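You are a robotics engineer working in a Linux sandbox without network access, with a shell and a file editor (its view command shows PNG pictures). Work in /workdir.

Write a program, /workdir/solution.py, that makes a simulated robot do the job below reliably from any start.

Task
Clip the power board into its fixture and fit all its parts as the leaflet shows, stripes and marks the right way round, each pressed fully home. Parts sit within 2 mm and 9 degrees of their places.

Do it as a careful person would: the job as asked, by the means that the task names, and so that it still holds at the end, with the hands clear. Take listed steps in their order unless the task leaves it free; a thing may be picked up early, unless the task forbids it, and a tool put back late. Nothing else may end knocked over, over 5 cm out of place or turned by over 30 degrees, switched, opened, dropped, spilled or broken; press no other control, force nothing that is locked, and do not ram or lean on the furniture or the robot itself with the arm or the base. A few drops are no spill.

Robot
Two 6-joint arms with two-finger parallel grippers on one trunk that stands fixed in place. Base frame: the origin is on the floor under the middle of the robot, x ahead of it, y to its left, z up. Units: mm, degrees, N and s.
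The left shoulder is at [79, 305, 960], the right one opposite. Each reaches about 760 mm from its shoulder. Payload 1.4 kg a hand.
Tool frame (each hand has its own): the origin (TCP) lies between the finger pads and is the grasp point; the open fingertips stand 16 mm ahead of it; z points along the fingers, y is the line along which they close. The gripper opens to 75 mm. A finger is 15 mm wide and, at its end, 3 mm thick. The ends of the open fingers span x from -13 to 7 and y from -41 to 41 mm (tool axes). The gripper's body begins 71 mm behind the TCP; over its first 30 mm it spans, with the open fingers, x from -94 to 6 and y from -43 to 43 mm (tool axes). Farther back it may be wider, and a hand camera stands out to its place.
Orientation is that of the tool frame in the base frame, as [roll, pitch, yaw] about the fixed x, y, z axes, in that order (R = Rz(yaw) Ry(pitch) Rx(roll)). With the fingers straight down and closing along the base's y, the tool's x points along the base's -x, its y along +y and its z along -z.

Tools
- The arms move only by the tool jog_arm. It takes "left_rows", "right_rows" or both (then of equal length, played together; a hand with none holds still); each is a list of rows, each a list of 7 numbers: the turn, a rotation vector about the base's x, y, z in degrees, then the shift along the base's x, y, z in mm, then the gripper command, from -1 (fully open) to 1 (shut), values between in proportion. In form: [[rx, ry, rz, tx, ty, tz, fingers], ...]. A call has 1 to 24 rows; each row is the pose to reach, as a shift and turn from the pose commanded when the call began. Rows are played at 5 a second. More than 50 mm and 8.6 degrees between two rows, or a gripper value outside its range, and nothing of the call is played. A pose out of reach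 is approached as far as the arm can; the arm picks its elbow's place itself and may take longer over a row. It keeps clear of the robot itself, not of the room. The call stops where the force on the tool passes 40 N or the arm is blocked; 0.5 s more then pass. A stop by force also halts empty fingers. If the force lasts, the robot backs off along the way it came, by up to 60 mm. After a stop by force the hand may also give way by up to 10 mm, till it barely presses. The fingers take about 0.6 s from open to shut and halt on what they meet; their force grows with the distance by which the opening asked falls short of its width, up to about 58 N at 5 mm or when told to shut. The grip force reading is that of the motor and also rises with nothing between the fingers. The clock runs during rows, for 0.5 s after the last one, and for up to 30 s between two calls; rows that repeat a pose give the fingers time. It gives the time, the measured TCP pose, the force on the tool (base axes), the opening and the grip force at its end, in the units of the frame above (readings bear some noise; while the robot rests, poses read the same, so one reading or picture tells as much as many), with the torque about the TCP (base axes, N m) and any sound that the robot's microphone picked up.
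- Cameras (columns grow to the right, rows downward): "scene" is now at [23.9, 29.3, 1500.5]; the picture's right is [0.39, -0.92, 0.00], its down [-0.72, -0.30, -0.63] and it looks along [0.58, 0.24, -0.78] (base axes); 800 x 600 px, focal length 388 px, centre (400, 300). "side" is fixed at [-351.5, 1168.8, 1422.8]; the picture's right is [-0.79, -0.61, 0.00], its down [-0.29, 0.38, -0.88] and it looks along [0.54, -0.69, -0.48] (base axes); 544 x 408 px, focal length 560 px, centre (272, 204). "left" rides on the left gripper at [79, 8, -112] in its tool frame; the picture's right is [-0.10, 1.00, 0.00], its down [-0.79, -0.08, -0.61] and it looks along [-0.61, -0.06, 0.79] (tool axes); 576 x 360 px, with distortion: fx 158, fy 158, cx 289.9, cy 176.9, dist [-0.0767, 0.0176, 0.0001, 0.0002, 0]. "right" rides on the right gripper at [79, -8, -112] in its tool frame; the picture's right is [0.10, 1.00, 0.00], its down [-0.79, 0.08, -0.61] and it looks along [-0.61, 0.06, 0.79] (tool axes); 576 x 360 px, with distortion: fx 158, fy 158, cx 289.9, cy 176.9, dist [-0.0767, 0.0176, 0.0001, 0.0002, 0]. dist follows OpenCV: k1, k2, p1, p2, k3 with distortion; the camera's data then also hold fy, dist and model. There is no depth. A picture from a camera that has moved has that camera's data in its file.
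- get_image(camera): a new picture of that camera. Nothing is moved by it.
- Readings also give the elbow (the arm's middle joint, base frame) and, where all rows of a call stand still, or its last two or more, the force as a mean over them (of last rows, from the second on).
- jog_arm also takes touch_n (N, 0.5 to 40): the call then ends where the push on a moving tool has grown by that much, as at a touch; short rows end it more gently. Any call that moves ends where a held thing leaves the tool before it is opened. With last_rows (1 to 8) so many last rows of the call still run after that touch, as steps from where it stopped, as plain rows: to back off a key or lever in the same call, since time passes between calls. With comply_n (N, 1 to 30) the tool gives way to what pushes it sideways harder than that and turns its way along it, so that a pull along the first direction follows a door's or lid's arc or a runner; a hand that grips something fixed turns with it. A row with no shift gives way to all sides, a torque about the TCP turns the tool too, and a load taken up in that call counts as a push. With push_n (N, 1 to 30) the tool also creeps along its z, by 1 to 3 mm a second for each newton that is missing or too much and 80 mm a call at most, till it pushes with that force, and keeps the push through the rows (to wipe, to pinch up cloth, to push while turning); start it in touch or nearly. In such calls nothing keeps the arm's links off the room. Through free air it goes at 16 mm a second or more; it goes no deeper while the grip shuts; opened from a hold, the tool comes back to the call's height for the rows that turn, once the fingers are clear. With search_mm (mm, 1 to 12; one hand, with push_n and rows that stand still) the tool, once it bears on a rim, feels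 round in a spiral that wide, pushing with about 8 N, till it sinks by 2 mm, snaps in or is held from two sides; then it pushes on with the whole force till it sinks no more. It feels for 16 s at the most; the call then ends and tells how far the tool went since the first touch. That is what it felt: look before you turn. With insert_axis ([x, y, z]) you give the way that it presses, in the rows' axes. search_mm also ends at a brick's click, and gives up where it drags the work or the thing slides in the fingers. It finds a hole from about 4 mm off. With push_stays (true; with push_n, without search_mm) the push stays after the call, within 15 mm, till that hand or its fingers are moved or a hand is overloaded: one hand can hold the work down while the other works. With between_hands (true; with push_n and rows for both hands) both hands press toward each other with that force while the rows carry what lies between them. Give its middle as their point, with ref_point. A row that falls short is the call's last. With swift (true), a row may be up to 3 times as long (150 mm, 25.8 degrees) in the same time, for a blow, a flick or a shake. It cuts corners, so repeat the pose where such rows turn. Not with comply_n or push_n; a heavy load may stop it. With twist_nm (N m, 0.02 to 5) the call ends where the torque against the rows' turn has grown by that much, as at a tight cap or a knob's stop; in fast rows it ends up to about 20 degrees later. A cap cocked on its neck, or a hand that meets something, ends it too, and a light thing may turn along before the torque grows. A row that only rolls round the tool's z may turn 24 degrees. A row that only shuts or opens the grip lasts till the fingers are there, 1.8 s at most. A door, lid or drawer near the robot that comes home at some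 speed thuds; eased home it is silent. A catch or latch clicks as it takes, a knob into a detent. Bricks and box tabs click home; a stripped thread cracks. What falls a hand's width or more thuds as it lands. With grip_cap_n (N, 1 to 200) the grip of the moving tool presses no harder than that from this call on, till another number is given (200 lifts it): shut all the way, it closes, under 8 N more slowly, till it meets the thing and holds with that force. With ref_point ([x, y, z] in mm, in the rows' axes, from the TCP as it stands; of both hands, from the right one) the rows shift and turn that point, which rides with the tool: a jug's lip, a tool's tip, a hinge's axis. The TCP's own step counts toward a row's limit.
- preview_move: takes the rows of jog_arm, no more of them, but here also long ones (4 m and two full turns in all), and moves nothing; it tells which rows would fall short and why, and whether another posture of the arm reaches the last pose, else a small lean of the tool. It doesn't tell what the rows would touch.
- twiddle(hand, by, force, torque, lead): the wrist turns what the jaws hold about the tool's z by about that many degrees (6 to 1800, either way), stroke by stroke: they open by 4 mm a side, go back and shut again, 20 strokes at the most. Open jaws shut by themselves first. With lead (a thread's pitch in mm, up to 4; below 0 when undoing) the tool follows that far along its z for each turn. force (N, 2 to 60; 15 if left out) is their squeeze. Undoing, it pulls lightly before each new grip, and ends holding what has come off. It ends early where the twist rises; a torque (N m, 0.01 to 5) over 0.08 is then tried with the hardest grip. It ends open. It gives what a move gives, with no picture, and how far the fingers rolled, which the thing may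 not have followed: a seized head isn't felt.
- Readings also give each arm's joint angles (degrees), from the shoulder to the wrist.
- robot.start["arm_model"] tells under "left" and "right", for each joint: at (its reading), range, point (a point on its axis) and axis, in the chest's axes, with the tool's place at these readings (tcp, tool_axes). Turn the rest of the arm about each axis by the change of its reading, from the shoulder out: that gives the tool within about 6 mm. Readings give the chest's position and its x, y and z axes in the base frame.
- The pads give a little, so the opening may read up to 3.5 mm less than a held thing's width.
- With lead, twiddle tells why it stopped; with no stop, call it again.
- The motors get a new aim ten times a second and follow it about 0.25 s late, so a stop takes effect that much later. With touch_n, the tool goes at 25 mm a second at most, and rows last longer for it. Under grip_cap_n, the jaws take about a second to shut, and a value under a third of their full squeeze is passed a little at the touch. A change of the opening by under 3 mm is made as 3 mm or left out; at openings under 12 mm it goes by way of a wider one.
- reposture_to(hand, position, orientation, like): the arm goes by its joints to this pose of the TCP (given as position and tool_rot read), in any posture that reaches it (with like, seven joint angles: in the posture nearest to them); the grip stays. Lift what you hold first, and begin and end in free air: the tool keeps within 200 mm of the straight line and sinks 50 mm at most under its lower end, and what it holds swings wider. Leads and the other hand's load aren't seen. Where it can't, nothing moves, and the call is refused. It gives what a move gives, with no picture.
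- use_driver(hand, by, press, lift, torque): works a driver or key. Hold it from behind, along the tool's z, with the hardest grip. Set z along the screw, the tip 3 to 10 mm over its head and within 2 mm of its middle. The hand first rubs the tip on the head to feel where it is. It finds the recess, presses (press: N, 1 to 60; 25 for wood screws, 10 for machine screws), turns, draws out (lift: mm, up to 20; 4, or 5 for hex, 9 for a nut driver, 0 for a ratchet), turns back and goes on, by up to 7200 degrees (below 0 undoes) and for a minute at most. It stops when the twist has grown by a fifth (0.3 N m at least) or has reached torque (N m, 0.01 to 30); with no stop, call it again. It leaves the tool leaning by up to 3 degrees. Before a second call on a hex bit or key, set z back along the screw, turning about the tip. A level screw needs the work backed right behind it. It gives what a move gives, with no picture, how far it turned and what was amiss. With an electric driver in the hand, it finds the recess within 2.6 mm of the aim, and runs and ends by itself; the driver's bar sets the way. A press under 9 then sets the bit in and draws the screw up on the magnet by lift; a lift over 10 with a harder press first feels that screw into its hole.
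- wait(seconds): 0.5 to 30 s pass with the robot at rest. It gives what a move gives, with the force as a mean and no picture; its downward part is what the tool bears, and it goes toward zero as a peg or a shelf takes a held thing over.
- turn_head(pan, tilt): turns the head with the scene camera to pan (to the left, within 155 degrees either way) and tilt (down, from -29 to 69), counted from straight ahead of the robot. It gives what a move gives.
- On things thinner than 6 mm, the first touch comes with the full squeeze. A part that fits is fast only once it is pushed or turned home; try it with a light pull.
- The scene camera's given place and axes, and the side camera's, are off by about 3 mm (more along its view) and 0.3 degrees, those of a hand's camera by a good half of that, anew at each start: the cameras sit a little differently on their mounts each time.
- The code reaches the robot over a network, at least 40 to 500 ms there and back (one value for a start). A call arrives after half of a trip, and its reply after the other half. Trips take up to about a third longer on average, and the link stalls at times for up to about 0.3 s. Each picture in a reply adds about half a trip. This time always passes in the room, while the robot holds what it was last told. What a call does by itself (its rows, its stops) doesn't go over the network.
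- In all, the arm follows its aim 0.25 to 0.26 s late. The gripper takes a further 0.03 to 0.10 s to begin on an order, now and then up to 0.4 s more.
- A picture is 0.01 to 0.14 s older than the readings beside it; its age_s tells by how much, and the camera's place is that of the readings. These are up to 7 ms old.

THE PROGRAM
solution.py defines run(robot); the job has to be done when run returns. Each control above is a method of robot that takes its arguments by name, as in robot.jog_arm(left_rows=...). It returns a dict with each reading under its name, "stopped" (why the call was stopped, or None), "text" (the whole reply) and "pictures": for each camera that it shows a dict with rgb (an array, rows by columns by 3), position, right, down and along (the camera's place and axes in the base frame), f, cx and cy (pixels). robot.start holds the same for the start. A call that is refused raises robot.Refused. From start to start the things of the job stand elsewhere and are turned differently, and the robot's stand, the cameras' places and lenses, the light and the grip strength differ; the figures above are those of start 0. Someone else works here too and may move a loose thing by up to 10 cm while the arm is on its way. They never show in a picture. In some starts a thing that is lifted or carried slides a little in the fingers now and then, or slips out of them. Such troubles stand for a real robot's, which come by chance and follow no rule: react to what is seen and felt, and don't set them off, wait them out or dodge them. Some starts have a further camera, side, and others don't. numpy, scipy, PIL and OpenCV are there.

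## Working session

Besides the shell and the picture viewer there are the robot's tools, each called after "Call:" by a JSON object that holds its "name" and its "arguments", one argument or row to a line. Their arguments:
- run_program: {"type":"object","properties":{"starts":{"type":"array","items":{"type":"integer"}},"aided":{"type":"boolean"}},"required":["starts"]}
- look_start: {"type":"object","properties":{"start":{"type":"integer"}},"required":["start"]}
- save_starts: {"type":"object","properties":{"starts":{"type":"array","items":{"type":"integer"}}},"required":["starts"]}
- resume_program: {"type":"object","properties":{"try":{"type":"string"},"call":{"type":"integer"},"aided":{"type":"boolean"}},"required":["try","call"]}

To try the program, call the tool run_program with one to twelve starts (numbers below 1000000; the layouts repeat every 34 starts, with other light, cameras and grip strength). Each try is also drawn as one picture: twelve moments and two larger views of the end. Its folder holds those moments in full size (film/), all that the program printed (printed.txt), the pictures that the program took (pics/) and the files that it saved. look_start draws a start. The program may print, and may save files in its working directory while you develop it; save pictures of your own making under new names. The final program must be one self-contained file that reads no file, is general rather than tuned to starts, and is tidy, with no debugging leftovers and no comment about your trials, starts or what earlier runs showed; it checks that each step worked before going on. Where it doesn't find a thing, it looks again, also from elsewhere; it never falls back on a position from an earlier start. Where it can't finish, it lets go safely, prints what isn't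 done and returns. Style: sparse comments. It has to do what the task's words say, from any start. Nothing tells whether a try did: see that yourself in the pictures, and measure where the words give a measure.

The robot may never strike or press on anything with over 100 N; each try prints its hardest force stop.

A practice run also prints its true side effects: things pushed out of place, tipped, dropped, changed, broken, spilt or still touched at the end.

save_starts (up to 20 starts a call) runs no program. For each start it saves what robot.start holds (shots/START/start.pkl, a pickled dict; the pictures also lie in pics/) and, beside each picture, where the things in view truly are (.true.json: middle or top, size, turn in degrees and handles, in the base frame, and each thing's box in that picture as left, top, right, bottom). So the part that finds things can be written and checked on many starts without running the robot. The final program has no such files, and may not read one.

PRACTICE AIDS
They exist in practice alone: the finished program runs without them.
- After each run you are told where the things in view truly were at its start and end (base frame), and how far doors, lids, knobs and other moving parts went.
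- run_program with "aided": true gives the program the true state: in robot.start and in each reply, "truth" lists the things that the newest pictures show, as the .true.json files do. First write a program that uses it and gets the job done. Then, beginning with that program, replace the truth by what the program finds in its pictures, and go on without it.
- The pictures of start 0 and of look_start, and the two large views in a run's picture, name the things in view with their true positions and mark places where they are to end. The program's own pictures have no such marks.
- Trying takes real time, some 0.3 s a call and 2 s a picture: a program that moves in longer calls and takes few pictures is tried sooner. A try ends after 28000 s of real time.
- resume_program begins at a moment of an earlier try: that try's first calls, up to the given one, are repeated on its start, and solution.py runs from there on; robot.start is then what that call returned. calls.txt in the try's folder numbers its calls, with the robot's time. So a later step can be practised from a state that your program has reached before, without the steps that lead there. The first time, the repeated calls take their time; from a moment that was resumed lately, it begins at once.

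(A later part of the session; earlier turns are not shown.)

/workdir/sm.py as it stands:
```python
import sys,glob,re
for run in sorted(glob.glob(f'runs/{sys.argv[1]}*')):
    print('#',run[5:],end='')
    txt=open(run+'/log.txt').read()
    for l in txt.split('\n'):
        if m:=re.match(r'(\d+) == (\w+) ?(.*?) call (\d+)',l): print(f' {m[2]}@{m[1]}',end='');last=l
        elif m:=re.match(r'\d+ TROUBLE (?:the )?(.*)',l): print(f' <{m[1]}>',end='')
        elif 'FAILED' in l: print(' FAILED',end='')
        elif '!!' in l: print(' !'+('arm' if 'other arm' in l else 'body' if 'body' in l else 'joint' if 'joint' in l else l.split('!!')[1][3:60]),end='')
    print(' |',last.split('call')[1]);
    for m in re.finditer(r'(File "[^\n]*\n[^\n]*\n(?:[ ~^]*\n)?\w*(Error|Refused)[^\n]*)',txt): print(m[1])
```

Call:
{"name": "run_program", "arguments": {
  "starts": [0,22,7,17,3,13,24,25,9,10],
  "aided": true
}}

```text
start 0: the program ran to its end; ended at 4174 s after 1972 calls; force stops 0; side effects: none; picture: runs/040_start0/film.png
truly, at the start (base frame, mm): power board middle [473.0, 584.0, 763.0], turned -154.0 degrees; signal header middle [611.0, 58.0, 746.0], turned -21.0 degrees; small capacitor middle [463.0, 198.0, 749.0], turned 99.0 degrees; small capacitor middle [657.0, -78.0, 748.0], turned 151.0 degrees; board relay middle [504.0, 203.0, 754.0], turned -111.0 degrees; board relay middle [394.0, -172.0, 753.0], turned -86.0 degrees; ring choke middle [261.0, 592.0, 758.0], turned -173.0 degrees; transformer middle [502.0, -254.0, 759.0], turned -86.0 degrees; three-way terminal middle [284.0, 354.0, 747.0], turned -124.0 degrees; four-way terminal middle [343.0, 62.0, 747.0], turned -125.0 degrees; large capacitor middle [221.0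, 641.0, 752.0], turned 151.0 degrees; large capacitor middle [235.0, 473.0, 752.0], turned 72.0 degrees; finned regulator middle [671.0, 148.0, 751.0], turned -112.0 degrees; cartridge fuse middle [530.0, 198.0, 746.0], turned -50.0 degrees; narrow kitting plate middle [325.0, 504.0, 744.0], turned -79.0 degrees; front left swing clip middle [441.0, 327.0, 759.0], turned to 0.0 degrees (shut 0.0, open 90.0)
truly, at the end (base frame, mm): power board middle [493.0, 227.0, 760.0], turned -79.0 degrees; signal header middle [502.0, 144.0, 757.0], turned -80.0 degrees; small capacitor middle [495.0, 204.0, 760.0], turned 12.0 degrees; small capacitor middle [497.0, 170.0, 762.0], turned 100.0 degrees; board relay middle [444.0, 238.0, 759.0], turned -79.0 degrees; board relay middle [452.0, 200.0, 759.0], turned -80.0 degrees; ring choke middle [473.0, 291.0, 763.0], turned 101.0 degrees; transformer middle [531.0, 215.0, 765.0], turned -79.0 degrees; three-way terminal middle [435.0, 281.0, 759.0], turned -78.0 degrees; four-way terminal middle [461.0, 155.0, 759.0], turned -80.0 degrees; large capacitor middle [221.0, 641.0, 752.0], turned 151.0 degrees; large capacitor middle [381.0, -111.0, 752.0], turned -156.0 degrees; finned regulator middle [542.0, 166.0, 768.0], turned -79.0 degrees; cartridge fuse middle [483.0, 241.0, 766.0], turned -79.0 degrees; narrow kitting plate middle [325.0, 504.0, 744.0], turned -79.0 degrees; board rest middle [518.0, 575.0, 748.0], turned -62.0 degrees
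truly, parts that move: front left swing clip turns from 0 (shut) to 90 (open) degrees: 0 at the start, 0 to 90 on the way, 90 at the end; back left swing clip turns from 0 (shut) to 90 (open) degrees: 0 at the start, 0 to 90 on the way, 90 at the end; front right swing clip turns from 0 (shut) to 90 (open) degrees: 0 at the start, 0 to 90 on the way, 90 at the end; back right swing clip turns from 0 (shut) to 90 (open) degrees: 0 at the start, 0 to 90 on the way, 90 at the end
failed fit the large capacitor
failed fit the large capacitor

start 22: the program ran to its end; ended at 4597 s after 2097 calls; force stops 2, the hardest at 48 N; side effects: none; picture: runs/040_start22/film.png
truly, at the start (base frame, mm): power board middle [479.0, 396.0, 767.0], turned -81.0 degrees; signal header middle [468.0, 61.0, 748.0], turned 162.0 degrees; small capacitor middle [620.0, -186.0, 748.0], turned 30.0 degrees; small capacitor middle [631.0, -46.0, 748.0], turned 64.0 degrees; board relay middle [656.0, -131.0, 753.0], turned -52.0 degrees; board relay middle [416.0, 30.0, 748.0], turned -50.0 degrees; ring choke middle [393.0, 307.0, 756.0], turned 31.0 degrees; transformer middle [261.0, 94.0, 759.0], turned 120.0 degrees; three-way terminal middle [329.0, 425.0, 747.0], turned 93.0 degrees; four-way terminal middle [355.0, -206.0, 747.0], turned 45.0 degrees; large capacitor middle [328.0, 82.0, 752.0], turned -150.0 degrees; large capacitor middle [462.0, 177.0, 754.0], turned -130.0 degrees; finned regulator middle [627.0, 38.0, 751.0], turned 117.0 degrees; cartridge fuse middle [467.0, 110.0, 746.0], turned -179.0 degrees; front left swing clip middle [387.0, 206.0, 759.0], turned to 0.0 degrees (shut 0.0, open 90.0); back left swing clip middle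 [449.0, 219.0, 759.0], turned to 0.0 degrees (shut 0.0, open 90.0)
truly, at the end (base frame, mm): power board middle [440.0, 106.0, 760.0], turned -78.0 degrees; signal header middle [450.0, 23.0, 757.0], turned -77.0 degrees; small capacitor middle [444.0, 49.0, 762.0], turned 101.0 degrees; small capacitor middle [439.0, 73.0, 762.0], turned -78.0 degrees; board relay middle [398.0, 78.0, 759.0], turned -79.0 degrees; board relay middle [391.0, 116.0, 759.0], turned -77.0 degrees; ring choke middle [419.0, 169.0, 763.0], turned -76.0 degrees; transformer middle [478.0, 94.0, 765.0], turned -78.0 degrees; three-way terminal middle [382.0, 159.0, 759.0], turned -78.0 degrees; four-way terminal middle [408.0, 34.0, 759.0], turned -77.0 degrees; large capacitor middle [484.0, -52.0, 752.0], turned 41.0 degrees; large capacitor middle [305.0, 142.0, 752.0], turned 178.0 degrees; finned regulator middle [489.0, 45.0, 768.0], turned -77.0 degrees; cartridge fuse middle [430.0, 121.0, 766.0], turned 102.0 degrees; narrow kitting plate middle [271.0, 382.0, 744.0], turned -78.0 degrees; board rest middle [479.0, 396.0, 748.0], turned -81.0 degrees
truly, parts that move: front left swing clip turns from 0 (shut) to 90 (open) degrees: 0 at the start, 0 to 90 on the way, 90 at the end; back left swing clip turns from 0 (shut) to 90 (open) degrees: 0 at the start, 0 to 90 on the way, 90 at the end; front right swing clip turns from 0 (shut) to 90 (open) degrees: 0 at the start, 0 to 90 on the way, 90 at the end; back right swing clip turns from 0 (shut) to 90 (open) degrees: 0 at the start, 0 to 90 on the way, 90 at the end
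failed fit the large capacitor
failed fit the large capacitor

start 7: the program ran to its end; ended at 377 s after 177 calls; force stops 0; side effects: pb board is still touched; picture: runs/040_start7/film.png
truly, at the start (base frame, mm): power board middle [637.0, 318.0, 767.0], turned -96.0 degrees; signal header middle [509.0, -159.0, 746.0], turned 50.0 degrees; small capacitor middle [304.0, 9.0, 748.0], turned -88.0 degrees; small capacitor middle [310.0, -42.0, 748.0], turned -95.0 degrees; board relay middle [626.0, -321.0, 753.0], turned 119.0 degrees; board relay middle [479.0, -36.0, 754.0], turned -144.0 degrees; ring choke middle [337.0, -17.0, 756.0], turned 96.0 degrees; transformer middle [607.0, -198.0, 759.0], turned -127.0 degrees; three-way terminal middle [512.0, 496.0, 747.0], turned 146.0 degrees; four-way terminal middle [387.0, -448.0, 747.0], turned -150.0 degrees; large capacitor middle [338.0, 449.0, 752.0], turned -3.0 degrees; large capacitor middle [342.0, 153.0, 752.0], turned -102.0 degrees; finned regulator middle [297.0, -233.0, 751.0], turned 178.0 degrees; cartridge fuse middle [330.0, -114.0, 745.0], turned -176.0 degrees; front left swing clip middle [450.0, 107.0, 759.0], turned to 0.0 degrees (shut 0.0, open 90.0); front right swing clip middle [447.0, -111.0, 759.0], turned to 0.0 degrees (shut 0.0, open 90.0)
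truly, at the end (base frame, mm): power board middle [484.0, -6.0, 767.0], turned -31.0 degrees; signal header middle [509.0, -159.0, 746.0], turned 50.0 degrees; small capacitor middle [304.0, 9.0, 748.0], turned -88.0 degrees; small capacitor middle [310.0, -42.0, 748.0], turned -95.0 degrees; board relay middle [626.0, -321.0, 753.0], turned 119.0 degrees; board relay middle [360.0, 40.0, 753.0], turned -80.0 degrees; ring choke middle [337.0, -17.0, 756.0], turned 96.0 degrees; transformer middle [607.0, -198.0, 759.0], turned -127.0 degrees; three-way terminal middle [512.0, 496.0, 747.0], turned 146.0 degrees; four-way terminal middle [387.0, -448.0, 747.0], turned -150.0 degrees; large capacitor middle [338.0, 449.0, 752.0], turned -3.0 degrees; large capacitor middle [342.0, 153.0, 752.0], turned -102.0 degrees; finned regulator middle [297.0, -233.0, 751.0], turned 178.0 degrees; cartridge fuse middle [330.0, -114.0, 745.0], turned -176.0 degrees; front left swing clip middle [450.0, 107.0, 759.0], turned to 0.0 degrees (shut 0.0, open 90.0); front right swing clip middle [447.0, -111.0, 759.0], turned to 0.0 degrees (shut 0.0, open 90.0)
truly, parts that move: front left swing clip turns from 0 (shut) to 90 (open) degrees: 0 at the start, 0 to 0 on the way, 0 at the end; front right swing clip turns from 0 (shut) to 90 (open) degrees: 0 at the start, 0 to 0 on the way, 0 at the end; back left swing clip turns from 0 (shut) to 90 (open) degrees: 0 at the start, 0 to 0 on the way, 0 at the end; back right swing clip turns from 0 (shut) to 90 (open) degrees: 0 at the start, 0 to 0 on the way, 0 at the end
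failed lay the board in

start 17: the program ran to its end; ended at 4414 s after 2108 calls; force stops 1, the hardest at 51 N; side effects: none; picture: runs/040_start17/film.png
truly, at the start (base frame, mm): power board middle [608.0, 369.0, 764.0], turned -36.0 degrees; signal header middle [605.0, -150.0, 746.0], turned 17.0 degrees; small capacitor middle [217.0, -422.0, 748.0], turned 177.0 degrees; small capacitor middle [251.0, -343.0, 748.0], turned -71.0 degrees; board relay middle [574.0, -304.0, 753.0], turned 47.0 degrees; board relay middle [525.0, -223.0, 753.0], turned -139.0 degrees; ring choke middle [318.0, 232.0, 756.0], turned -114.0 degrees; transformer middle [280.0, -301.0, 760.0], turned -69.0 degrees; three-way terminal middle [331.0, 23.0, 747.0], turned 63.0 degrees; four-way terminal middle [442.0, -216.0, 747.0], turned 20.0 degrees; large capacitor middle [274.0, -38.0, 752.0], turned -55.0 degrees; large capacitor middle [296.0, 126.0, 752.0], turned -107.0 degrees; finned regulator middle [599.0, -404.0, 751.0], turned -30.0 degrees; cartridge fuse middle [270.0, -229.0, 745.0], turned 95.0 degrees; front right swing clip middle [402.0, -147.0, 759.0], turned to 0.0 degrees (shut 0.0, open 90.0); front left swing clip middle [435.0, 68.0, 759.0], turned to 0.0 degrees (shut 0.0, open 90.0)
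truly, at the end (base frame, mm): power board middle [450.0, -44.0, 760.0], turned -99.0 degrees; signal header middle [430.0, -125.0, 757.0], turned -98.0 degrees; small capacitor middle [434.0, -99.0, 762.0], turned 82.0 degrees; small capacitor middle [438.0, -75.0, 762.0], turned -98.0 degrees; board relay middle [401.0, -56.0, 759.0], turned -98.0 degrees; board relay middle [406.0, -17.0, 759.0], turned -106.0 degrees; ring choke middle [452.0, 22.0, 763.0], turned -98.0 degrees; transformer middle [481.0, -69.0, 765.0], turned -98.0 degrees; three-way terminal middle [414.0, 26.0, 759.0], turned -98.0 degrees; four-way terminal middle [395.0, -100.0, 759.0], turned -97.0 degrees; large capacitor middle [508.0, 190.0, 752.0], turned -31.0 degrees; large capacitor middle [547.0, -301.0, 752.0], turned -140.0 degrees; finned regulator middle [474.0, -118.0, 768.0], turned -98.0 degrees; cartridge fuse middle [445.0, -27.0, 766.0], turned 81.0 degrees; wide kitting plate middle [385.0, -338.0, 749.0], turned -99.0 degrees
truly, parts that move: front right swing clip turns from 0 (shut) to 90 (open) degrees: 0 at the start, 0 to 90 on the way, 90 at the end; front left swing clip turns from 0 (shut) to 90 (open) degrees: 0 at the start, 0 to 90 on the way, 90 at the end; back right swing clip turns from 0 (shut) to 90 (open) degrees: 0 at the start, 0 to 90 on the way, 90 at the end; back left swing clip turns from 0 (shut) to 90 (open) degrees: 0 at the start, 0 to 90 on the way, 90 at the end
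failed fit the large capacitor
/workdir/lib.py:723: RuntimeWarning: divide by zero encountered in divide
  t = -(plane[:3] @ eye + plane[3]) / toward
failed fit the large capacitor

start 3: the program ran to its end; ended at 3701 s after 1862 calls; force stops 0; side effects: pb big1 is still touched; picture: runs/040_start3/film.png
truly, at the start (base frame, mm): power board middle [589.0, 427.0, 765.0], turned 32.0 degrees; signal header middle [287.0, -270.0, 746.0], turned 52.0 degrees; small capacitor middle [435.0, -20.0, 749.0], turned -1.0 degrees; small capacitor middle [565.0, -189.0, 748.0], turned -28.0 degrees; board relay middle [342.0, -17.0, 753.0], turned -155.0 degrees; board relay middle [296.0, 7.0, 753.0], turned -69.0 degrees; ring choke middle [362.0, 179.0, 756.0], turned -123.0 degrees; transformer middle [509.0, 22.0, 760.0], turned -133.0 degrees; three-way terminal middle [336.0, 513.0, 747.0], turned 170.0 degrees; four-way terminal middle [610.0, -257.0, 747.0], turned 53.0 degrees; large capacitor middle [553.0, 226.0, 752.0], turned -32.0 degrees; large capacitor middle [320.0, 254.0, 752.0], turned 11.0 degrees; finned regulator middle [252.0, -155.0, 751.0], turned -143.0 degrees; cartridge fuse middle [311.0, 142.0, 745.0], turned -15.0 degrees; front right swing clip middle [433.0, -65.0, 759.0], turned to 0.0 degrees (shut 0.0, open 90.0); back right swing clip middle [496.0, -73.0, 759.0], turned to 0.0 degrees (shut 0.0, open 90.0)
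truly, at the end (base frame, mm): 
truly, parts that move: front right swing clip turns from 0 (shut) to 90 (open) degrees: 0 at the start, 0 to 90 on the way, 90 at the end; back right swing clip turns from 0 (shut) to 90 (open) degrees: 0 at the start, 0 to 90 on the way, 90 at the end; front left swing clip turns from 0 (shut) to 90 (open) degrees: 0 at the start, 0 to 90 on the way, 90 at the end; back left swing clip turns from 0 (shut) to 90 (open) degrees: 0 at the start, 0 to 90 on the way, 90 at the end
failed fit the transformer
failed fit the large capacitor
failed fit the large capacitor

start 13: the program ran to its end; ended at 236 s after 106 calls; force stops 0; side effects: none; picture: runs/040_start13/film.png
truly, at the start (base frame, mm): power board middle [715.0, 42.0, 765.0], turned 77.0 degrees; signal header middle [403.0, -430.0, 746.0], turned -91.0 degrees; small capacitor middle [358.0, -185.0, 748.0], turned 76.0 degrees; small capacitor middle [258.0, -425.0, 748.0], turned -114.0 degrees; board relay middle [228.0, -669.0, 753.0], turned 160.0 degrees; board relay middle [210.0, -429.0, 753.0], turned 93.0 degrees; ring choke middle [347.0, -262.0, 756.0], turned 75.0 degrees; transformer middle [280.0, -300.0, 759.0], turned -37.0 degrees; three-way terminal middle [480.0, 39.0, 747.0], turned -128.0 degrees; four-way terminal middle [565.0, -575.0, 747.0], turned 162.0 degrees; large capacitor middle [541.0, -311.0, 754.0], turned 142.0 degrees; large capacitor middle [440.0, -61.0, 752.0], turned 110.0 degrees; finned regulator middle [512.0, -356.0, 754.0], turned -37.0 degrees; cartridge fuse middle [624.0, -359.0, 745.0], turned -139.0 degrees; front right swing clip middle [422.0, -359.0, 759.0], turned to 0.0 degrees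 (shut 0.0, open 90.0); wide kitting plate middle [331.0, -531.0, 749.0], turned -118.0 degrees
truly, at the end (base frame, mm): power board middle [715.0, 42.0, 765.0], turned 77.0 degrees; signal header middle [403.0, -430.0, 746.0], turned -91.0 degrees; small capacitor middle [358.0, -185.0, 748.0], turned 76.0 degrees; small capacitor middle [258.0, -425.0, 748.0], turned -114.0 degrees; board relay middle [228.0, -669.0, 753.0], turned 160.0 degrees; board relay middle [210.0, -429.0, 753.0], turned 93.0 degrees; ring choke middle [347.0, -262.0, 756.0], turned 75.0 degrees; transformer middle [280.0, -300.0, 759.0], turned -37.0 degrees; three-way terminal middle [480.0, 39.0, 747.0], turned -128.0 degrees; four-way terminal middle [565.0, -575.0, 747.0], turned 162.0 degrees; large capacitor middle [402.0, -104.0, 752.0], turned -70.0 degrees; large capacitor middle [440.0, -61.0, 752.0], turned 110.0 degrees; finned regulator middle [416.0, -155.0, 751.0], turned 20.0 degrees; cartridge fuse middle [624.0, -359.0, 745.0], turned -139.0 degrees; narrow kitting plate middle [574.0, 34.0, 744.0], turned -122.0 degrees; front right swing clip middle [422.0, -359.0, 759.0], turned to 0.0 degrees (shut 0.0, open 90.0)
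truly, parts that move: front right swing clip turns from 0 (shut) to 90 (open) degrees: 0 at the start, 0 to 0 on the way, 0 at the end; front left swing clip turns from 0 (shut) to 90 (open) degrees: 0 at the start, 0 to 0 on the way, 0 at the end; back left swing clip turns from 0 (shut) to 90 (open) degrees: 0 at the start, 0 to 0 on the way, 0 at the end; back right swing clip turns from 0 (shut) to 90 (open) degrees: 0 at the start, 0 to 0 on the way, 0 at the end
failed lay the board in

start 24: the program ran to its end; ended at 8197 s after 2567 calls; force stops 0; side effects: pb relay2 is still touched; picture: runs/040_start24/film.png
truly, at the start (base frame, mm): power board middle [548.0, 269.0, 766.0], turned -100.0 degrees; signal header middle [471.0, -248.0, 754.0], turned -145.0 degrees; small capacitor middle [684.0, -143.0, 748.0], turned -175.0 degrees; small capacitor middle [639.0, -121.0, 748.0], turned 177.0 degrees; board relay middle [365.0, -41.0, 753.0], turned 137.0 degrees; board relay middle [523.0, -32.0, 754.0], turned -55.0 degrees; ring choke middle [343.0, 410.0, 756.0], turned -163.0 degrees; transformer middle [607.0, -380.0, 762.0], turned 135.0 degrees; three-way terminal middle [354.0, 193.0, 756.0], turned 105.0 degrees; four-way terminal middle [377.0, -130.0, 747.0], turned 148.0 degrees; large capacitor middle [417.0, 559.0, 752.0], turned -113.0 degrees; large capacitor middle [509.0, 34.0, 754.0], turned -176.0 degrees; finned regulator middle [385.0, -334.0, 751.0], turned 52.0 degrees; cartridge fuse middle [356.0, 58.0, 745.0], turned 33.0 degrees; narrow kitting plate middle [354.0, 232.0, 744.0], turned -93.0 degrees; front left swing clip middle [469.0, 145.0, 759.0], turned to 0.0 degrees (shut 0.0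, open 90.0)
truly, at the end (base frame, mm): power board middle [516.0, 42.0, 760.0], turned -82.0 degrees; signal header middle [521.0, -42.0, 757.0], turned -81.0 degrees; small capacitor middle [517.0, -16.0, 762.0], turned 104.0 degrees; small capacitor middle [500.0, 25.0, 760.0], turned 64.0 degrees; board relay middle [322.0, 17.0, 754.0], turned 127.0 degrees; board relay middle [467.0, 57.0, 799.0], turned -84.0 degrees; ring choke middle [487.0, 239.0, 756.0], turned -160.0 degrees; transformer middle [546.0, 20.0, 769.0], turned -106.0 degrees; three-way terminal middle [360.0, 209.0, 756.0], turned 106.0 degrees; four-way terminal middle [377.0, -130.0, 747.0], turned 148.0 degrees; large capacitor middle [417.0, 559.0, 752.0], turned -113.0 degrees; large capacitor middle [375.0, -262.0, 752.0], turned 91.0 degrees; finned regulator middle [385.0, -334.0, 751.0], turned 52.0 degrees; cartridge fuse middle [356.0, 58.0, 745.0], turned 33.0 degrees; front left swing clip middle [473.0, 142.0, 759.0], turned to 90.0 degrees (shut 0.0, open 90.0); back left swing clip middle [529.0, 150.0, 759.0], turned to 90.0 degrees (shut 0.0, open 90.0)
truly, parts that move: front left swing clip turns from 0 (shut) to 90 (open) degrees: 0 at the start, 0 to 90 on the way, 90 at the end; front right swing clip turns from 0 (shut) to 90 (open) degrees: 0 at the start, 0 to 90 on the way, 90 at the end; back right swing clip turns from 0 (shut) to 90 (open) degrees: 0 at the start, 0 to 90 on the way, 90 at the end; back left swing clip turns from 0 (shut) to 90 (open) degrees: 0 at the start, 0 to 90 on the way, 90 at the end
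failed fit the fuse
failed fit the choke
failed fit the relay

start 25: the program ran to its end; ended at 2534 s after 1214 calls; force stops 0; side effects: none; picture: runs/040_start25/film.png
truly, at the start (base frame, mm): power board middle [342.0, 422.0, 756.0], turned 46.0 degrees; signal header middle [334.0, -520.0, 746.0], turned -119.0 degrees; small capacitor middle [344.0, -216.0, 748.0], turned 153.0 degrees; small capacitor middle [558.0, -238.0, 748.0], turned -146.0 degrees; board relay middle [254.0, -392.0, 753.0], turned -164.0 degrees; board relay middle [213.0, -187.0, 753.0], turned 174.0 degrees; ring choke middle [568.0, -4.0, 756.0], turned 139.0 degrees; transformer middle [241.0, -45.0, 759.0], turned 39.0 degrees; three-way terminal middle [210.0, 141.0, 747.0], turned -152.0 degrees; four-way terminal middle [256.0, -281.0, 747.0], turned -68.0 degrees; large capacitor middle [436.0, 48.0, 754.0], turned -163.0 degrees; large capacitor middle [267.0, -202.0, 752.0], turned -168.0 degrees; finned regulator middle [633.0, -273.0, 751.0], turned -42.0 degrees; cartridge fuse middle [399.0, -281.0, 754.0], turned -28.0 degrees; front left swing clip middle [358.0, 91.0, 759.0], turned to 0.0 degrees (shut 0.0, open 90.0); front right swing clip middle [374.0, -127.0, 759.0], turned to 0.0 degrees (shut 0.0, open 90.0)
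truly, at the end (base frame, mm): power board middle [398.0, -16.0, 760.0], turned -86.0 degrees; signal header middle [397.0, -99.0, 757.0], turned -86.0 degrees; small capacitor middle [380.0, -53.0, 760.0], turned -117.0 degrees; small capacitor middle [396.0, -73.0, 762.0], turned 93.0 degrees; board relay middle [354.0, -38.0, 759.0], turned -85.0 degrees; board relay middle [351.0, 1.0, 759.0], turned -86.0 degrees; ring choke middle [387.0, 50.0, 763.0], turned 94.0 degrees; transformer middle [429.0, -34.0, 770.0], turned -67.0 degrees; three-way terminal middle [348.0, 44.0, 759.0], turned -85.0 degrees; four-way terminal middle [357.0, -83.0, 759.0], turned -85.0 degrees; large capacitor middle [520.0, 131.0, 752.0], turned 170.0 degrees; large capacitor middle [267.0, -202.0, 752.0], turned -168.0 degrees; finned regulator middle [439.0, -83.0, 768.0], turned -87.0 degrees; cartridge fuse middle [390.0, 0.0, 766.0], turned 94.0 degrees; narrow kitting plate middle [238.0, 332.0, 744.0], turned -92.0 degrees
truly, parts that move: front left swing clip turns from 0 (shut) to 90 (open) degrees: 0 at the start, 0 to 90 on the way, 90 at the end; front right swing clip turns from 0 (shut) to 90 (open) degrees: 0 at the start, 0 to 90 on the way, 90 at the end; back right swing clip turns from 0 (shut) to 90 (open) degrees: 0 at the start, 0 to 90 on the way, 90 at the end; back left swing clip turns from 0 (shut) to 90 (open) degrees: 0 at the start, 0 to 90 on the way, 90 at the end
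failed fit the large capacitor
failed fit the large capacitor

start 9: the program ran to its end; ended at 501 s after 243 calls; force stops 0; side effects: none; picture: runs/040_start9/film.png
truly, at the start (base frame, mm): power board middle [547.0, 376.0, 767.0], turned 97.0 degrees; signal header middle [469.0, -73.0, 746.0], turned 79.0 degrees; small capacitor middle [309.0, -65.0, 748.0], turned 170.0 degrees; small capacitor middle [370.0, -350.0, 748.0], turned 36.0 degrees; board relay middle [369.0, -95.0, 753.0], turned -54.0 degrees; board relay middle [607.0, 102.0, 753.0], turned -146.0 degrees; ring choke middle [256.0, 413.0, 756.0], turned -9.0 degrees; transformer middle [680.0, -126.0, 759.0], turned -99.0 degrees; three-way terminal middle [305.0, 389.0, 747.0], turned 91.0 degrees; four-way terminal middle [484.0, -369.0, 747.0], turned 79.0 degrees; large capacitor middle [437.0, 241.0, 752.0], turned 147.0 degrees; large capacitor middle [356.0, 161.0, 752.0], turned 155.0 degrees; finned regulator middle [322.0, -263.0, 751.0], turned 28.0 degrees; cartridge fuse middle [495.0, -292.0, 754.0], turned 52.0 degrees; narrow kitting plate middle [352.0, 402.0, 744.0], turned -79.0 degrees; front right swing clip middle [456.0, -38.0, 759.0], turned to 0.0 degrees (shut 0.0, open 90.0)
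truly, at the end (base frame, mm): power board middle [547.0, 376.0, 767.0], turned 97.0 degrees; signal header middle [469.0, -73.0, 746.0], turned 79.0 degrees; small capacitor middle [309.0, -65.0, 748.0], turned 170.0 degrees; small capacitor middle [370.0, -350.0, 748.0], turned 36.0 degrees; board relay middle [369.0, -95.0, 753.0], turned -54.0 degrees; board relay middle [607.0, 102.0, 753.0], turned -146.0 degrees; ring choke middle [256.0, 413.0, 756.0], turned -9.0 degrees; transformer middle [680.0, -126.0, 759.0], turned -99.0 degrees; three-way terminal middle [305.0, 389.0, 747.0], turned 91.0 degrees; four-way terminal middle [484.0, -369.0, 747.0], turned 79.0 degrees; large capacitor middle [437.0, 241.0, 752.0], turned 147.0 degrees; large capacitor middle [356.0, 161.0, 752.0], turned 155.0 degrees; finned regulator middle [322.0, -263.0, 751.0], turned 28.0 degrees; cartridge fuse middle [495.0, -292.0, 754.0], turned 52.0 degrees; back right swing clip middle [520.0, -33.0, 759.0], turned to 0.0 degrees (shut 0.0, open 90.0); front right swing clip middle [456.0, -38.0, 759.0], turned to 0.0 degrees (shut 0.0, open 90.0)
truly, parts that move: front right swing clip turns from 0 (shut) to 90 (open) degrees: 0 at the start, 0 to 0 on the way, 0 at the end; front left swing clip turns from 0 (shut) to 90 (open) degrees: 0 at the start, 0 to 0 on the way, 0 at the end; back left swing clip turns from 0 (shut) to 90 (open) degrees: 0 at the start, 0 to 0 on the way, 0 at the end; back right swing clip turns from 0 (shut) to 90 (open) degrees: 0 at the start, 0 to 0 on the way, 0 at the end
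failed find the things

start 10: the program ran to its end; ended at 385 s after 207 calls; force stops 0; side effects: pb board is still touched; picture: runs/040_start10/film.png
truly, at the start (base frame, mm): power board middle [641.0, 328.0, 767.0], turned -94.0 degrees; signal header middle [371.0, 21.0, 746.0], turned 45.0 degrees; small capacitor middle [487.0, 73.0, 749.0], turned 75.0 degrees; small capacitor middle [358.0, -59.0, 748.0], turned -36.0 degrees; board relay middle [531.0, 70.0, 754.0], turned -100.0 degrees; board relay middle [271.0, -240.0, 753.0], turned 116.0 degrees; ring choke middle [402.0, 380.0, 756.0], turned 10.0 degrees; transformer middle [662.0, -180.0, 759.0], turned -22.0 degrees; three-way terminal middle [397.0, 283.0, 747.0], turned -25.0 degrees; four-way terminal middle [409.0, -134.0, 747.0], turned -15.0 degrees; large capacitor middle [467.0, 553.0, 752.0], turned 71.0 degrees; large capacitor middle [646.0, 59.0, 752.0], turned -62.0 degrees; finned regulator middle [635.0, -105.0, 751.0], turned 169.0 degrees; cartridge fuse middle [324.0, -111.0, 745.0], turned 160.0 degrees; front left swing clip middle [514.0, 136.0, 759.0], turned to 0.0 degrees (shut 0.0, open 90.0); narrow kitting plate middle [479.0, 344.0, 744.0], turned -102.0 degrees
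truly, at the end (base frame, mm): power board middle [525.0, 22.0, 767.0], turned -162.0 degrees; signal header middle [371.0, 21.0, 746.0], turned 45.0 degrees; small capacitor middle [369.0, 98.0, 748.0], turned 26.0 degrees; small capacitor middle [358.0, -59.0, 748.0], turned -36.0 degrees; board relay middle [418.0, 127.0, 753.0], turned -140.0 degrees; board relay middle [271.0, -240.0, 753.0], turned 116.0 degrees; ring choke middle [402.0, 380.0, 756.0], turned 10.0 degrees; transformer middle [662.0, -180.0, 759.0], turned -22.0 degrees; three-way terminal middle [397.0, 283.0, 747.0], turned -25.0 degrees; four-way terminal middle [409.0, -134.0, 747.0], turned -15.0 degrees; large capacitor middle [467.0, 553.0, 752.0], turned 71.0 degrees; large capacitor middle [646.0, 59.0, 752.0], turned -62.0 degrees; finned regulator middle [635.0, -105.0, 751.0], turned 169.0 degrees; cartridge fuse middle [324.0, -111.0, 745.0], turned 160.0 degrees; back left swing clip middle [576.0, 123.0, 759.0], turned to -0.0 degrees (shut 0.0, open 90.0); front left swing clip middle [514.0, 136.0, 759.0], turned to 0.0 degrees (shut 0.0, open 90.0)
truly, parts that move: front left swing clip turns from 0 (shut) to 90 (open) degrees: 0 at the start, 0 to 0 on the way, 0 at the end; front right swing clip turns from 0 (shut) to 90 (open) degrees: 0 at the start, 0 to 0 on the way, 0 at the end; back left swing clip turns from 0 (shut) to 90 (open) degrees: 0 at the start, 0 to 0 on the way, -0 at the end; back right swing clip turns from 0 (shut) to 90 (open) degrees: 0 at the start, 0 to 0 on the way, 0 at the end
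failed lay the board in
```

```bash
cd /workdir; python sm.py 040
```

```text
# 040_start0 0@0 1@90 2@248 <no hand can get at the board> 3@343 4@361 5@376 6@394 7@427 8@624 9@730 !heard: snap'] 10@820 11@916 12@1066 !stopped in row 8 (right hand): the arm was blocked; the c !stopped in row 11 (right hand): the arm was blocked; the  !right hand out of reach, approached as far as the arm can 13@1291 <left hand doesn't get to where it should> <relay doesn't go in> 14@1536 15@1637 !heard: snap'] 16@1749 !heard: snap'] 17@1873 <left hand doesn't get to where it should> <left hand doesn't get to where it should> 18@2039 <regulator is not where it was> !heard: snap', 'stopped in row 8 (right hand): the arm was !right hand out of reach, approached as far as the arm can 19@2219 !arm <large capacitor doesn't go in> <large capacitor doesn't go in> <large capacitor doesn't go in> <large capacitor doesn't go in> !arm <right arm has no clear way> <left hand doesn't get to where it should> <large capacitor doesn't go in> FAILED 20@3115 <large capacitor doesn't go in> <large capacitor doesn't go in> <large capacitor doesn't go in> <large capacitor doesn't go in> <large capacitor doesn't go in> !arm !arm <large capacitor doesn't go in> <large capacitor doesn't go in> FAILED 21@4118 end@4174 |  1972 cpu 533 MB 425
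# 040_start10 0@0 1@79 <right hand doesn't get to where it should> 2@246 <left hand doesn't get to where it should> <left hand doesn't get to where it should> <left hand doesn't get to where it should> <left hand doesn't get to where it should> <left hand doesn't get to where it should> <right hand doesn't get to where it should> <right hand doesn't get to where it should> FAILED |  114 cpu 64 MB 204
# 040_start13 0@0 1@99 2@208 <no hand can get at the board> <no hand can get at the board> <no hand can get at the board> <no hand can get at the board> <no hand can get at the board> <no hand can get at the board> <no hand can get at the board> FAILED |  92 cpu 56 MB 215
# 040_start17 0@0 1@77 2@96 <left hand doesn't get to where it should> 3@170 4@188 5@203 6@245 7@261 8@387 !stopped in row 11 (left hand): the arm was blocked; the c <header doesn't sit right> <right hand doesn't get to where it should> <header is not where it was> 9@786 !arm !heard: snap'] 10@901 11@1022 <small capacitor has to be gripped anew> !stopped in row 12 (left hand): the arm was blocked; the c 12@1262 !stopped in row 3 (left hand): the held thing left the too <small capacitor doesn't sit right> <right hand doesn't get to where it should> !stopped in row 8 (left hand): the force on the tool passe 13@1700 14@1798 <right hand doesn't get to where it should> 15@1961 <right arm has no clear way> !heard: snap'] 16@2102 !heard: snap'] 17@2228 18@2317 !heard: snap'] !stopped in row 12 (left hand): the arm was blocked; the c !left hand out of reach, approached as far as the arm can: 19@2442 <large capacitor doesn't go in> <large capacitor doesn't go in> <right hand doesn't get to where it should> <large capacitor doesn't sit right> <large capacitor doesn't go in> <large capacitor doesn't go in> <large capacitor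 doesn't go in> FAILED 20@3619 !arm <right arm has no clear way> !arm <large capacitor doesn't go in> <large capacitor doesn't go in> !arm <right arm has no clear way> !arm !arm <large capacitor doesn't go in> <large capacitor doesn't go in> <large capacitor doesn't go in> FAILED 21@4370 <large capacitor is not where it was> end@4414 |  2108 cpu 585 MB 398
# 040_start22 0@0 1@119 <fuse is not where it was> 2@416 3@465 4@480 5@496 6@512 7@538 8@652 !stopped in row 10 (left hand): the arm was blocked; the c <header doesn't sit right> 9@870 <right arm has no clear way> !heard: snap'] 10@991 11@1059 <right hand doesn't get to where it should> <small capacitor doesn't go in> !stopped in row 10 (right hand): the force on the tool pas 12@1415 13@1575 14@1708 !stopped in row 11 (right hand): the arm was blocked; the  15@1790 <left hand doesn't get to where it should> !heard: snap'] 16@1930 !heard: snap'] 17@2090 <left hand doesn't get to where it should> 18@2207 <right arm has no clear way> !stopped in row 10 (left hand): the arm was blocked; the c !stopped in row 9 (left hand): the force on the tool passe <regulator doesn't sit right> <regulator doesn't sit right> <right hand doesn't get to where it should> <regulator doesn't go in> !arm <right arm has no clear way> !heard: snap'] 19@3006 <right hand doesn't get to where it should> <large capacitor doesn't go in> <large capacitor doesn't go in> !arm <right arm has no clear way> !arm <large capacitor doesn't go in> <large capacitor doesn't go in> <large capacitor doesn't go in> FAILED 20@3873 <large capacitor doesn't go in> <right arm has no clear way> <large capacitor doesn't go in> <large capacitor doesn't go in> <right hand doesn't get to where it should> <large capacitor is not where it was> <large capacitor doesn't go in> FAILED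 21@4538 <left hand doesn't get to where it should> <left hand doesn't get to where it should> <left hand doesn't get to where it should> end@4597 |  2097 cpu 598 MB 384
# 040_start24 0@0 1@109 2@262 <left hand doesn't get to where it should> 3@315 4@331 5@352 <right hand doesn't get to where it should> 6@387 7@406 8@529 <header doesn't go in> <header doesn't go in> <right hand doesn't get to where it should> <header doesn't go in> <header doesn't go in> 9@1161 <fuse is not where it was> <right hand doesn't get to where it should> <fuse is not where it was> <right hand doesn't get to where it should> <fuse is not where it was> !arm <fuse is not where it was> <left hand doesn't get to where it should> FAILED 10@6686 <left hand doesn't get to where it should> <left hand doesn't get to where it should> <choke doesn't go in> <choke doesn't go in> <choke doesn't go in> <choke doesn't go in> <left hand doesn't get to where it should> FAILED 11@7311 <small capacitor doesn't go in> !stopped in row 12 (left hand): the arm was blocked; the c 12@7646 !stopped in row 10 (left hand): the arm was blocked; the c !stopped in row 10 (left hand): the arm was blocked; the c 13@7899 <left hand doesn't get to where it should> <left hand doesn't get to where it should> <right hand doesn't get to where it should> <right hand doesn't get to where it should> <right hand doesn't get to where it should> <left hand doesn't get to where it should> <relay doesn't go in> FAILED |  2414 cpu 3053 MB 258
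# 040_start25 0@0 1@85 !stopped in row 4 (left hand): the held thing left the too <left hand lost its hold> <fuse is not where it was> 2@276 3@328 <right hand doesn't get to where it should> 4@361 5@385 6@408 7@423 8@854 !stopped in row 9 (left hand): the arm was blocked; the co 9@967 !arm <left arm has no clear way> <left arm has no clear way> <left arm has no clear way> <left arm has no clear way> <left arm has no clear way> <right hand doesn't get to where it should> !heard: snap'] 10@1180 11@1247 12@1441 !stopped in row 9 (left hand): the arm was blocked; the co !stopped in row 9 (left hand): the arm was blocked; the co 13@1549 <right hand doesn't get to where it should> 14@1774 15@1870 !heard: snap'] 16@1975 !heard: snap'] 17@2085 <right hand doesn't get to where it should> !stopped in row 9 (right hand): the arm was blocked; the c !stopped in row 9 (right hand): the arm was blocked; the c 18@2162 <left hand doesn't get to where it should> !heard: snap'] !stopped in row 11 (left hand): the arm was blocked; the c 19@2307 <large capacitor doesn't go in> <right arm has no clear way> <right arm has no clear way> <right arm has no clear way> <right arm has no clear way> <right arm has no clear way> <right arm has no clear way> FAILED 20@2485 <right arm has no clear way> <right arm has no clear way> <right arm has no clear way> <right arm has no clear way> <right arm has no clear way> <right arm has no clear way> <right arm has no clear way> FAILED 21@2485 <right arm has no clear way> end@2534 |  1214 cpu 534 MB 391
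# 040_start3 0@0 1@86 <small capacitor is not where it was> 2@244 3@282 4@298 5@314 6@332 7@354 8@484 !stopped in row 10 (left hand): the arm was blocked; the c <header doesn't sit right> 9@710 !heard: snap'] 10@803 <there is no good grasp on the choke> <there is no good grasp on the choke> <there is no good grasp on the choke> <there is no good grasp on the choke> <there is no good grasp on the choke> <there is no good grasp on the choke> 11@1130 <small capacitor doesn't go in> 12@1366 13@1511 14@1613 !stopped in row 10 (right hand): the arm was blocked; the  15@1691 !heard: snap'] 16@1805 <right hand doesn't get to where it should> !heard: snap'] !stopped in row 12 (right hand): the arm was blocked; the  17@1925 <left hand doesn't get to where it should> <left hand doesn't get to where it should> <left hand doesn't get to where it should> <right hand doesn't get to where it should> <right hand doesn't get to where it should> <left hand doesn't get to where it should> <right arm has no clear way> FAILED 18@2163 !heard: snap'] !stopped in row 12 (left hand): the arm was blocked; the c 19@2322 <right hand doesn't get to where it should> <large capacitor doesn't go in> <right hand doesn't get to where it should> <large capacitor doesn't go in> <large capacitor doesn't go in> <large capacitor doesn't go in> <large capacitor doesn't go in> FAILED 20@3128 <large capacitor doesn't go in> <large capacitor doesn't go in> <left arm has no clear way> <large capacitor doesn't go in> <large capacitor doesn't go in> <large capacitor is not where it was> <right hand doesn't get to where it should> FAILED |  1591 cpu 432 MB 327
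# 040_start7 0@0 1@75 2@163 <left hand doesn't get to where it should> <left hand doesn't get to where it should> <left hand doesn't get to where it should> <left hand doesn't get to where it should> <left hand doesn't get to where it should> <left hand doesn't get to where it should> <left hand doesn't get to where it should> FAILED |  70 cpu 46 MB 201
# 040_start9 0@0 <right camera can't make out the fixture> <right camera can't make out the fixture> <right camera can't make out the fixture> <right camera can't make out the fixture> <right camera can't make out the fixture> <right camera can't make out the fixture> <right camera can't make out the fixture> FAILED |  0 cpu 0 MB 131
```

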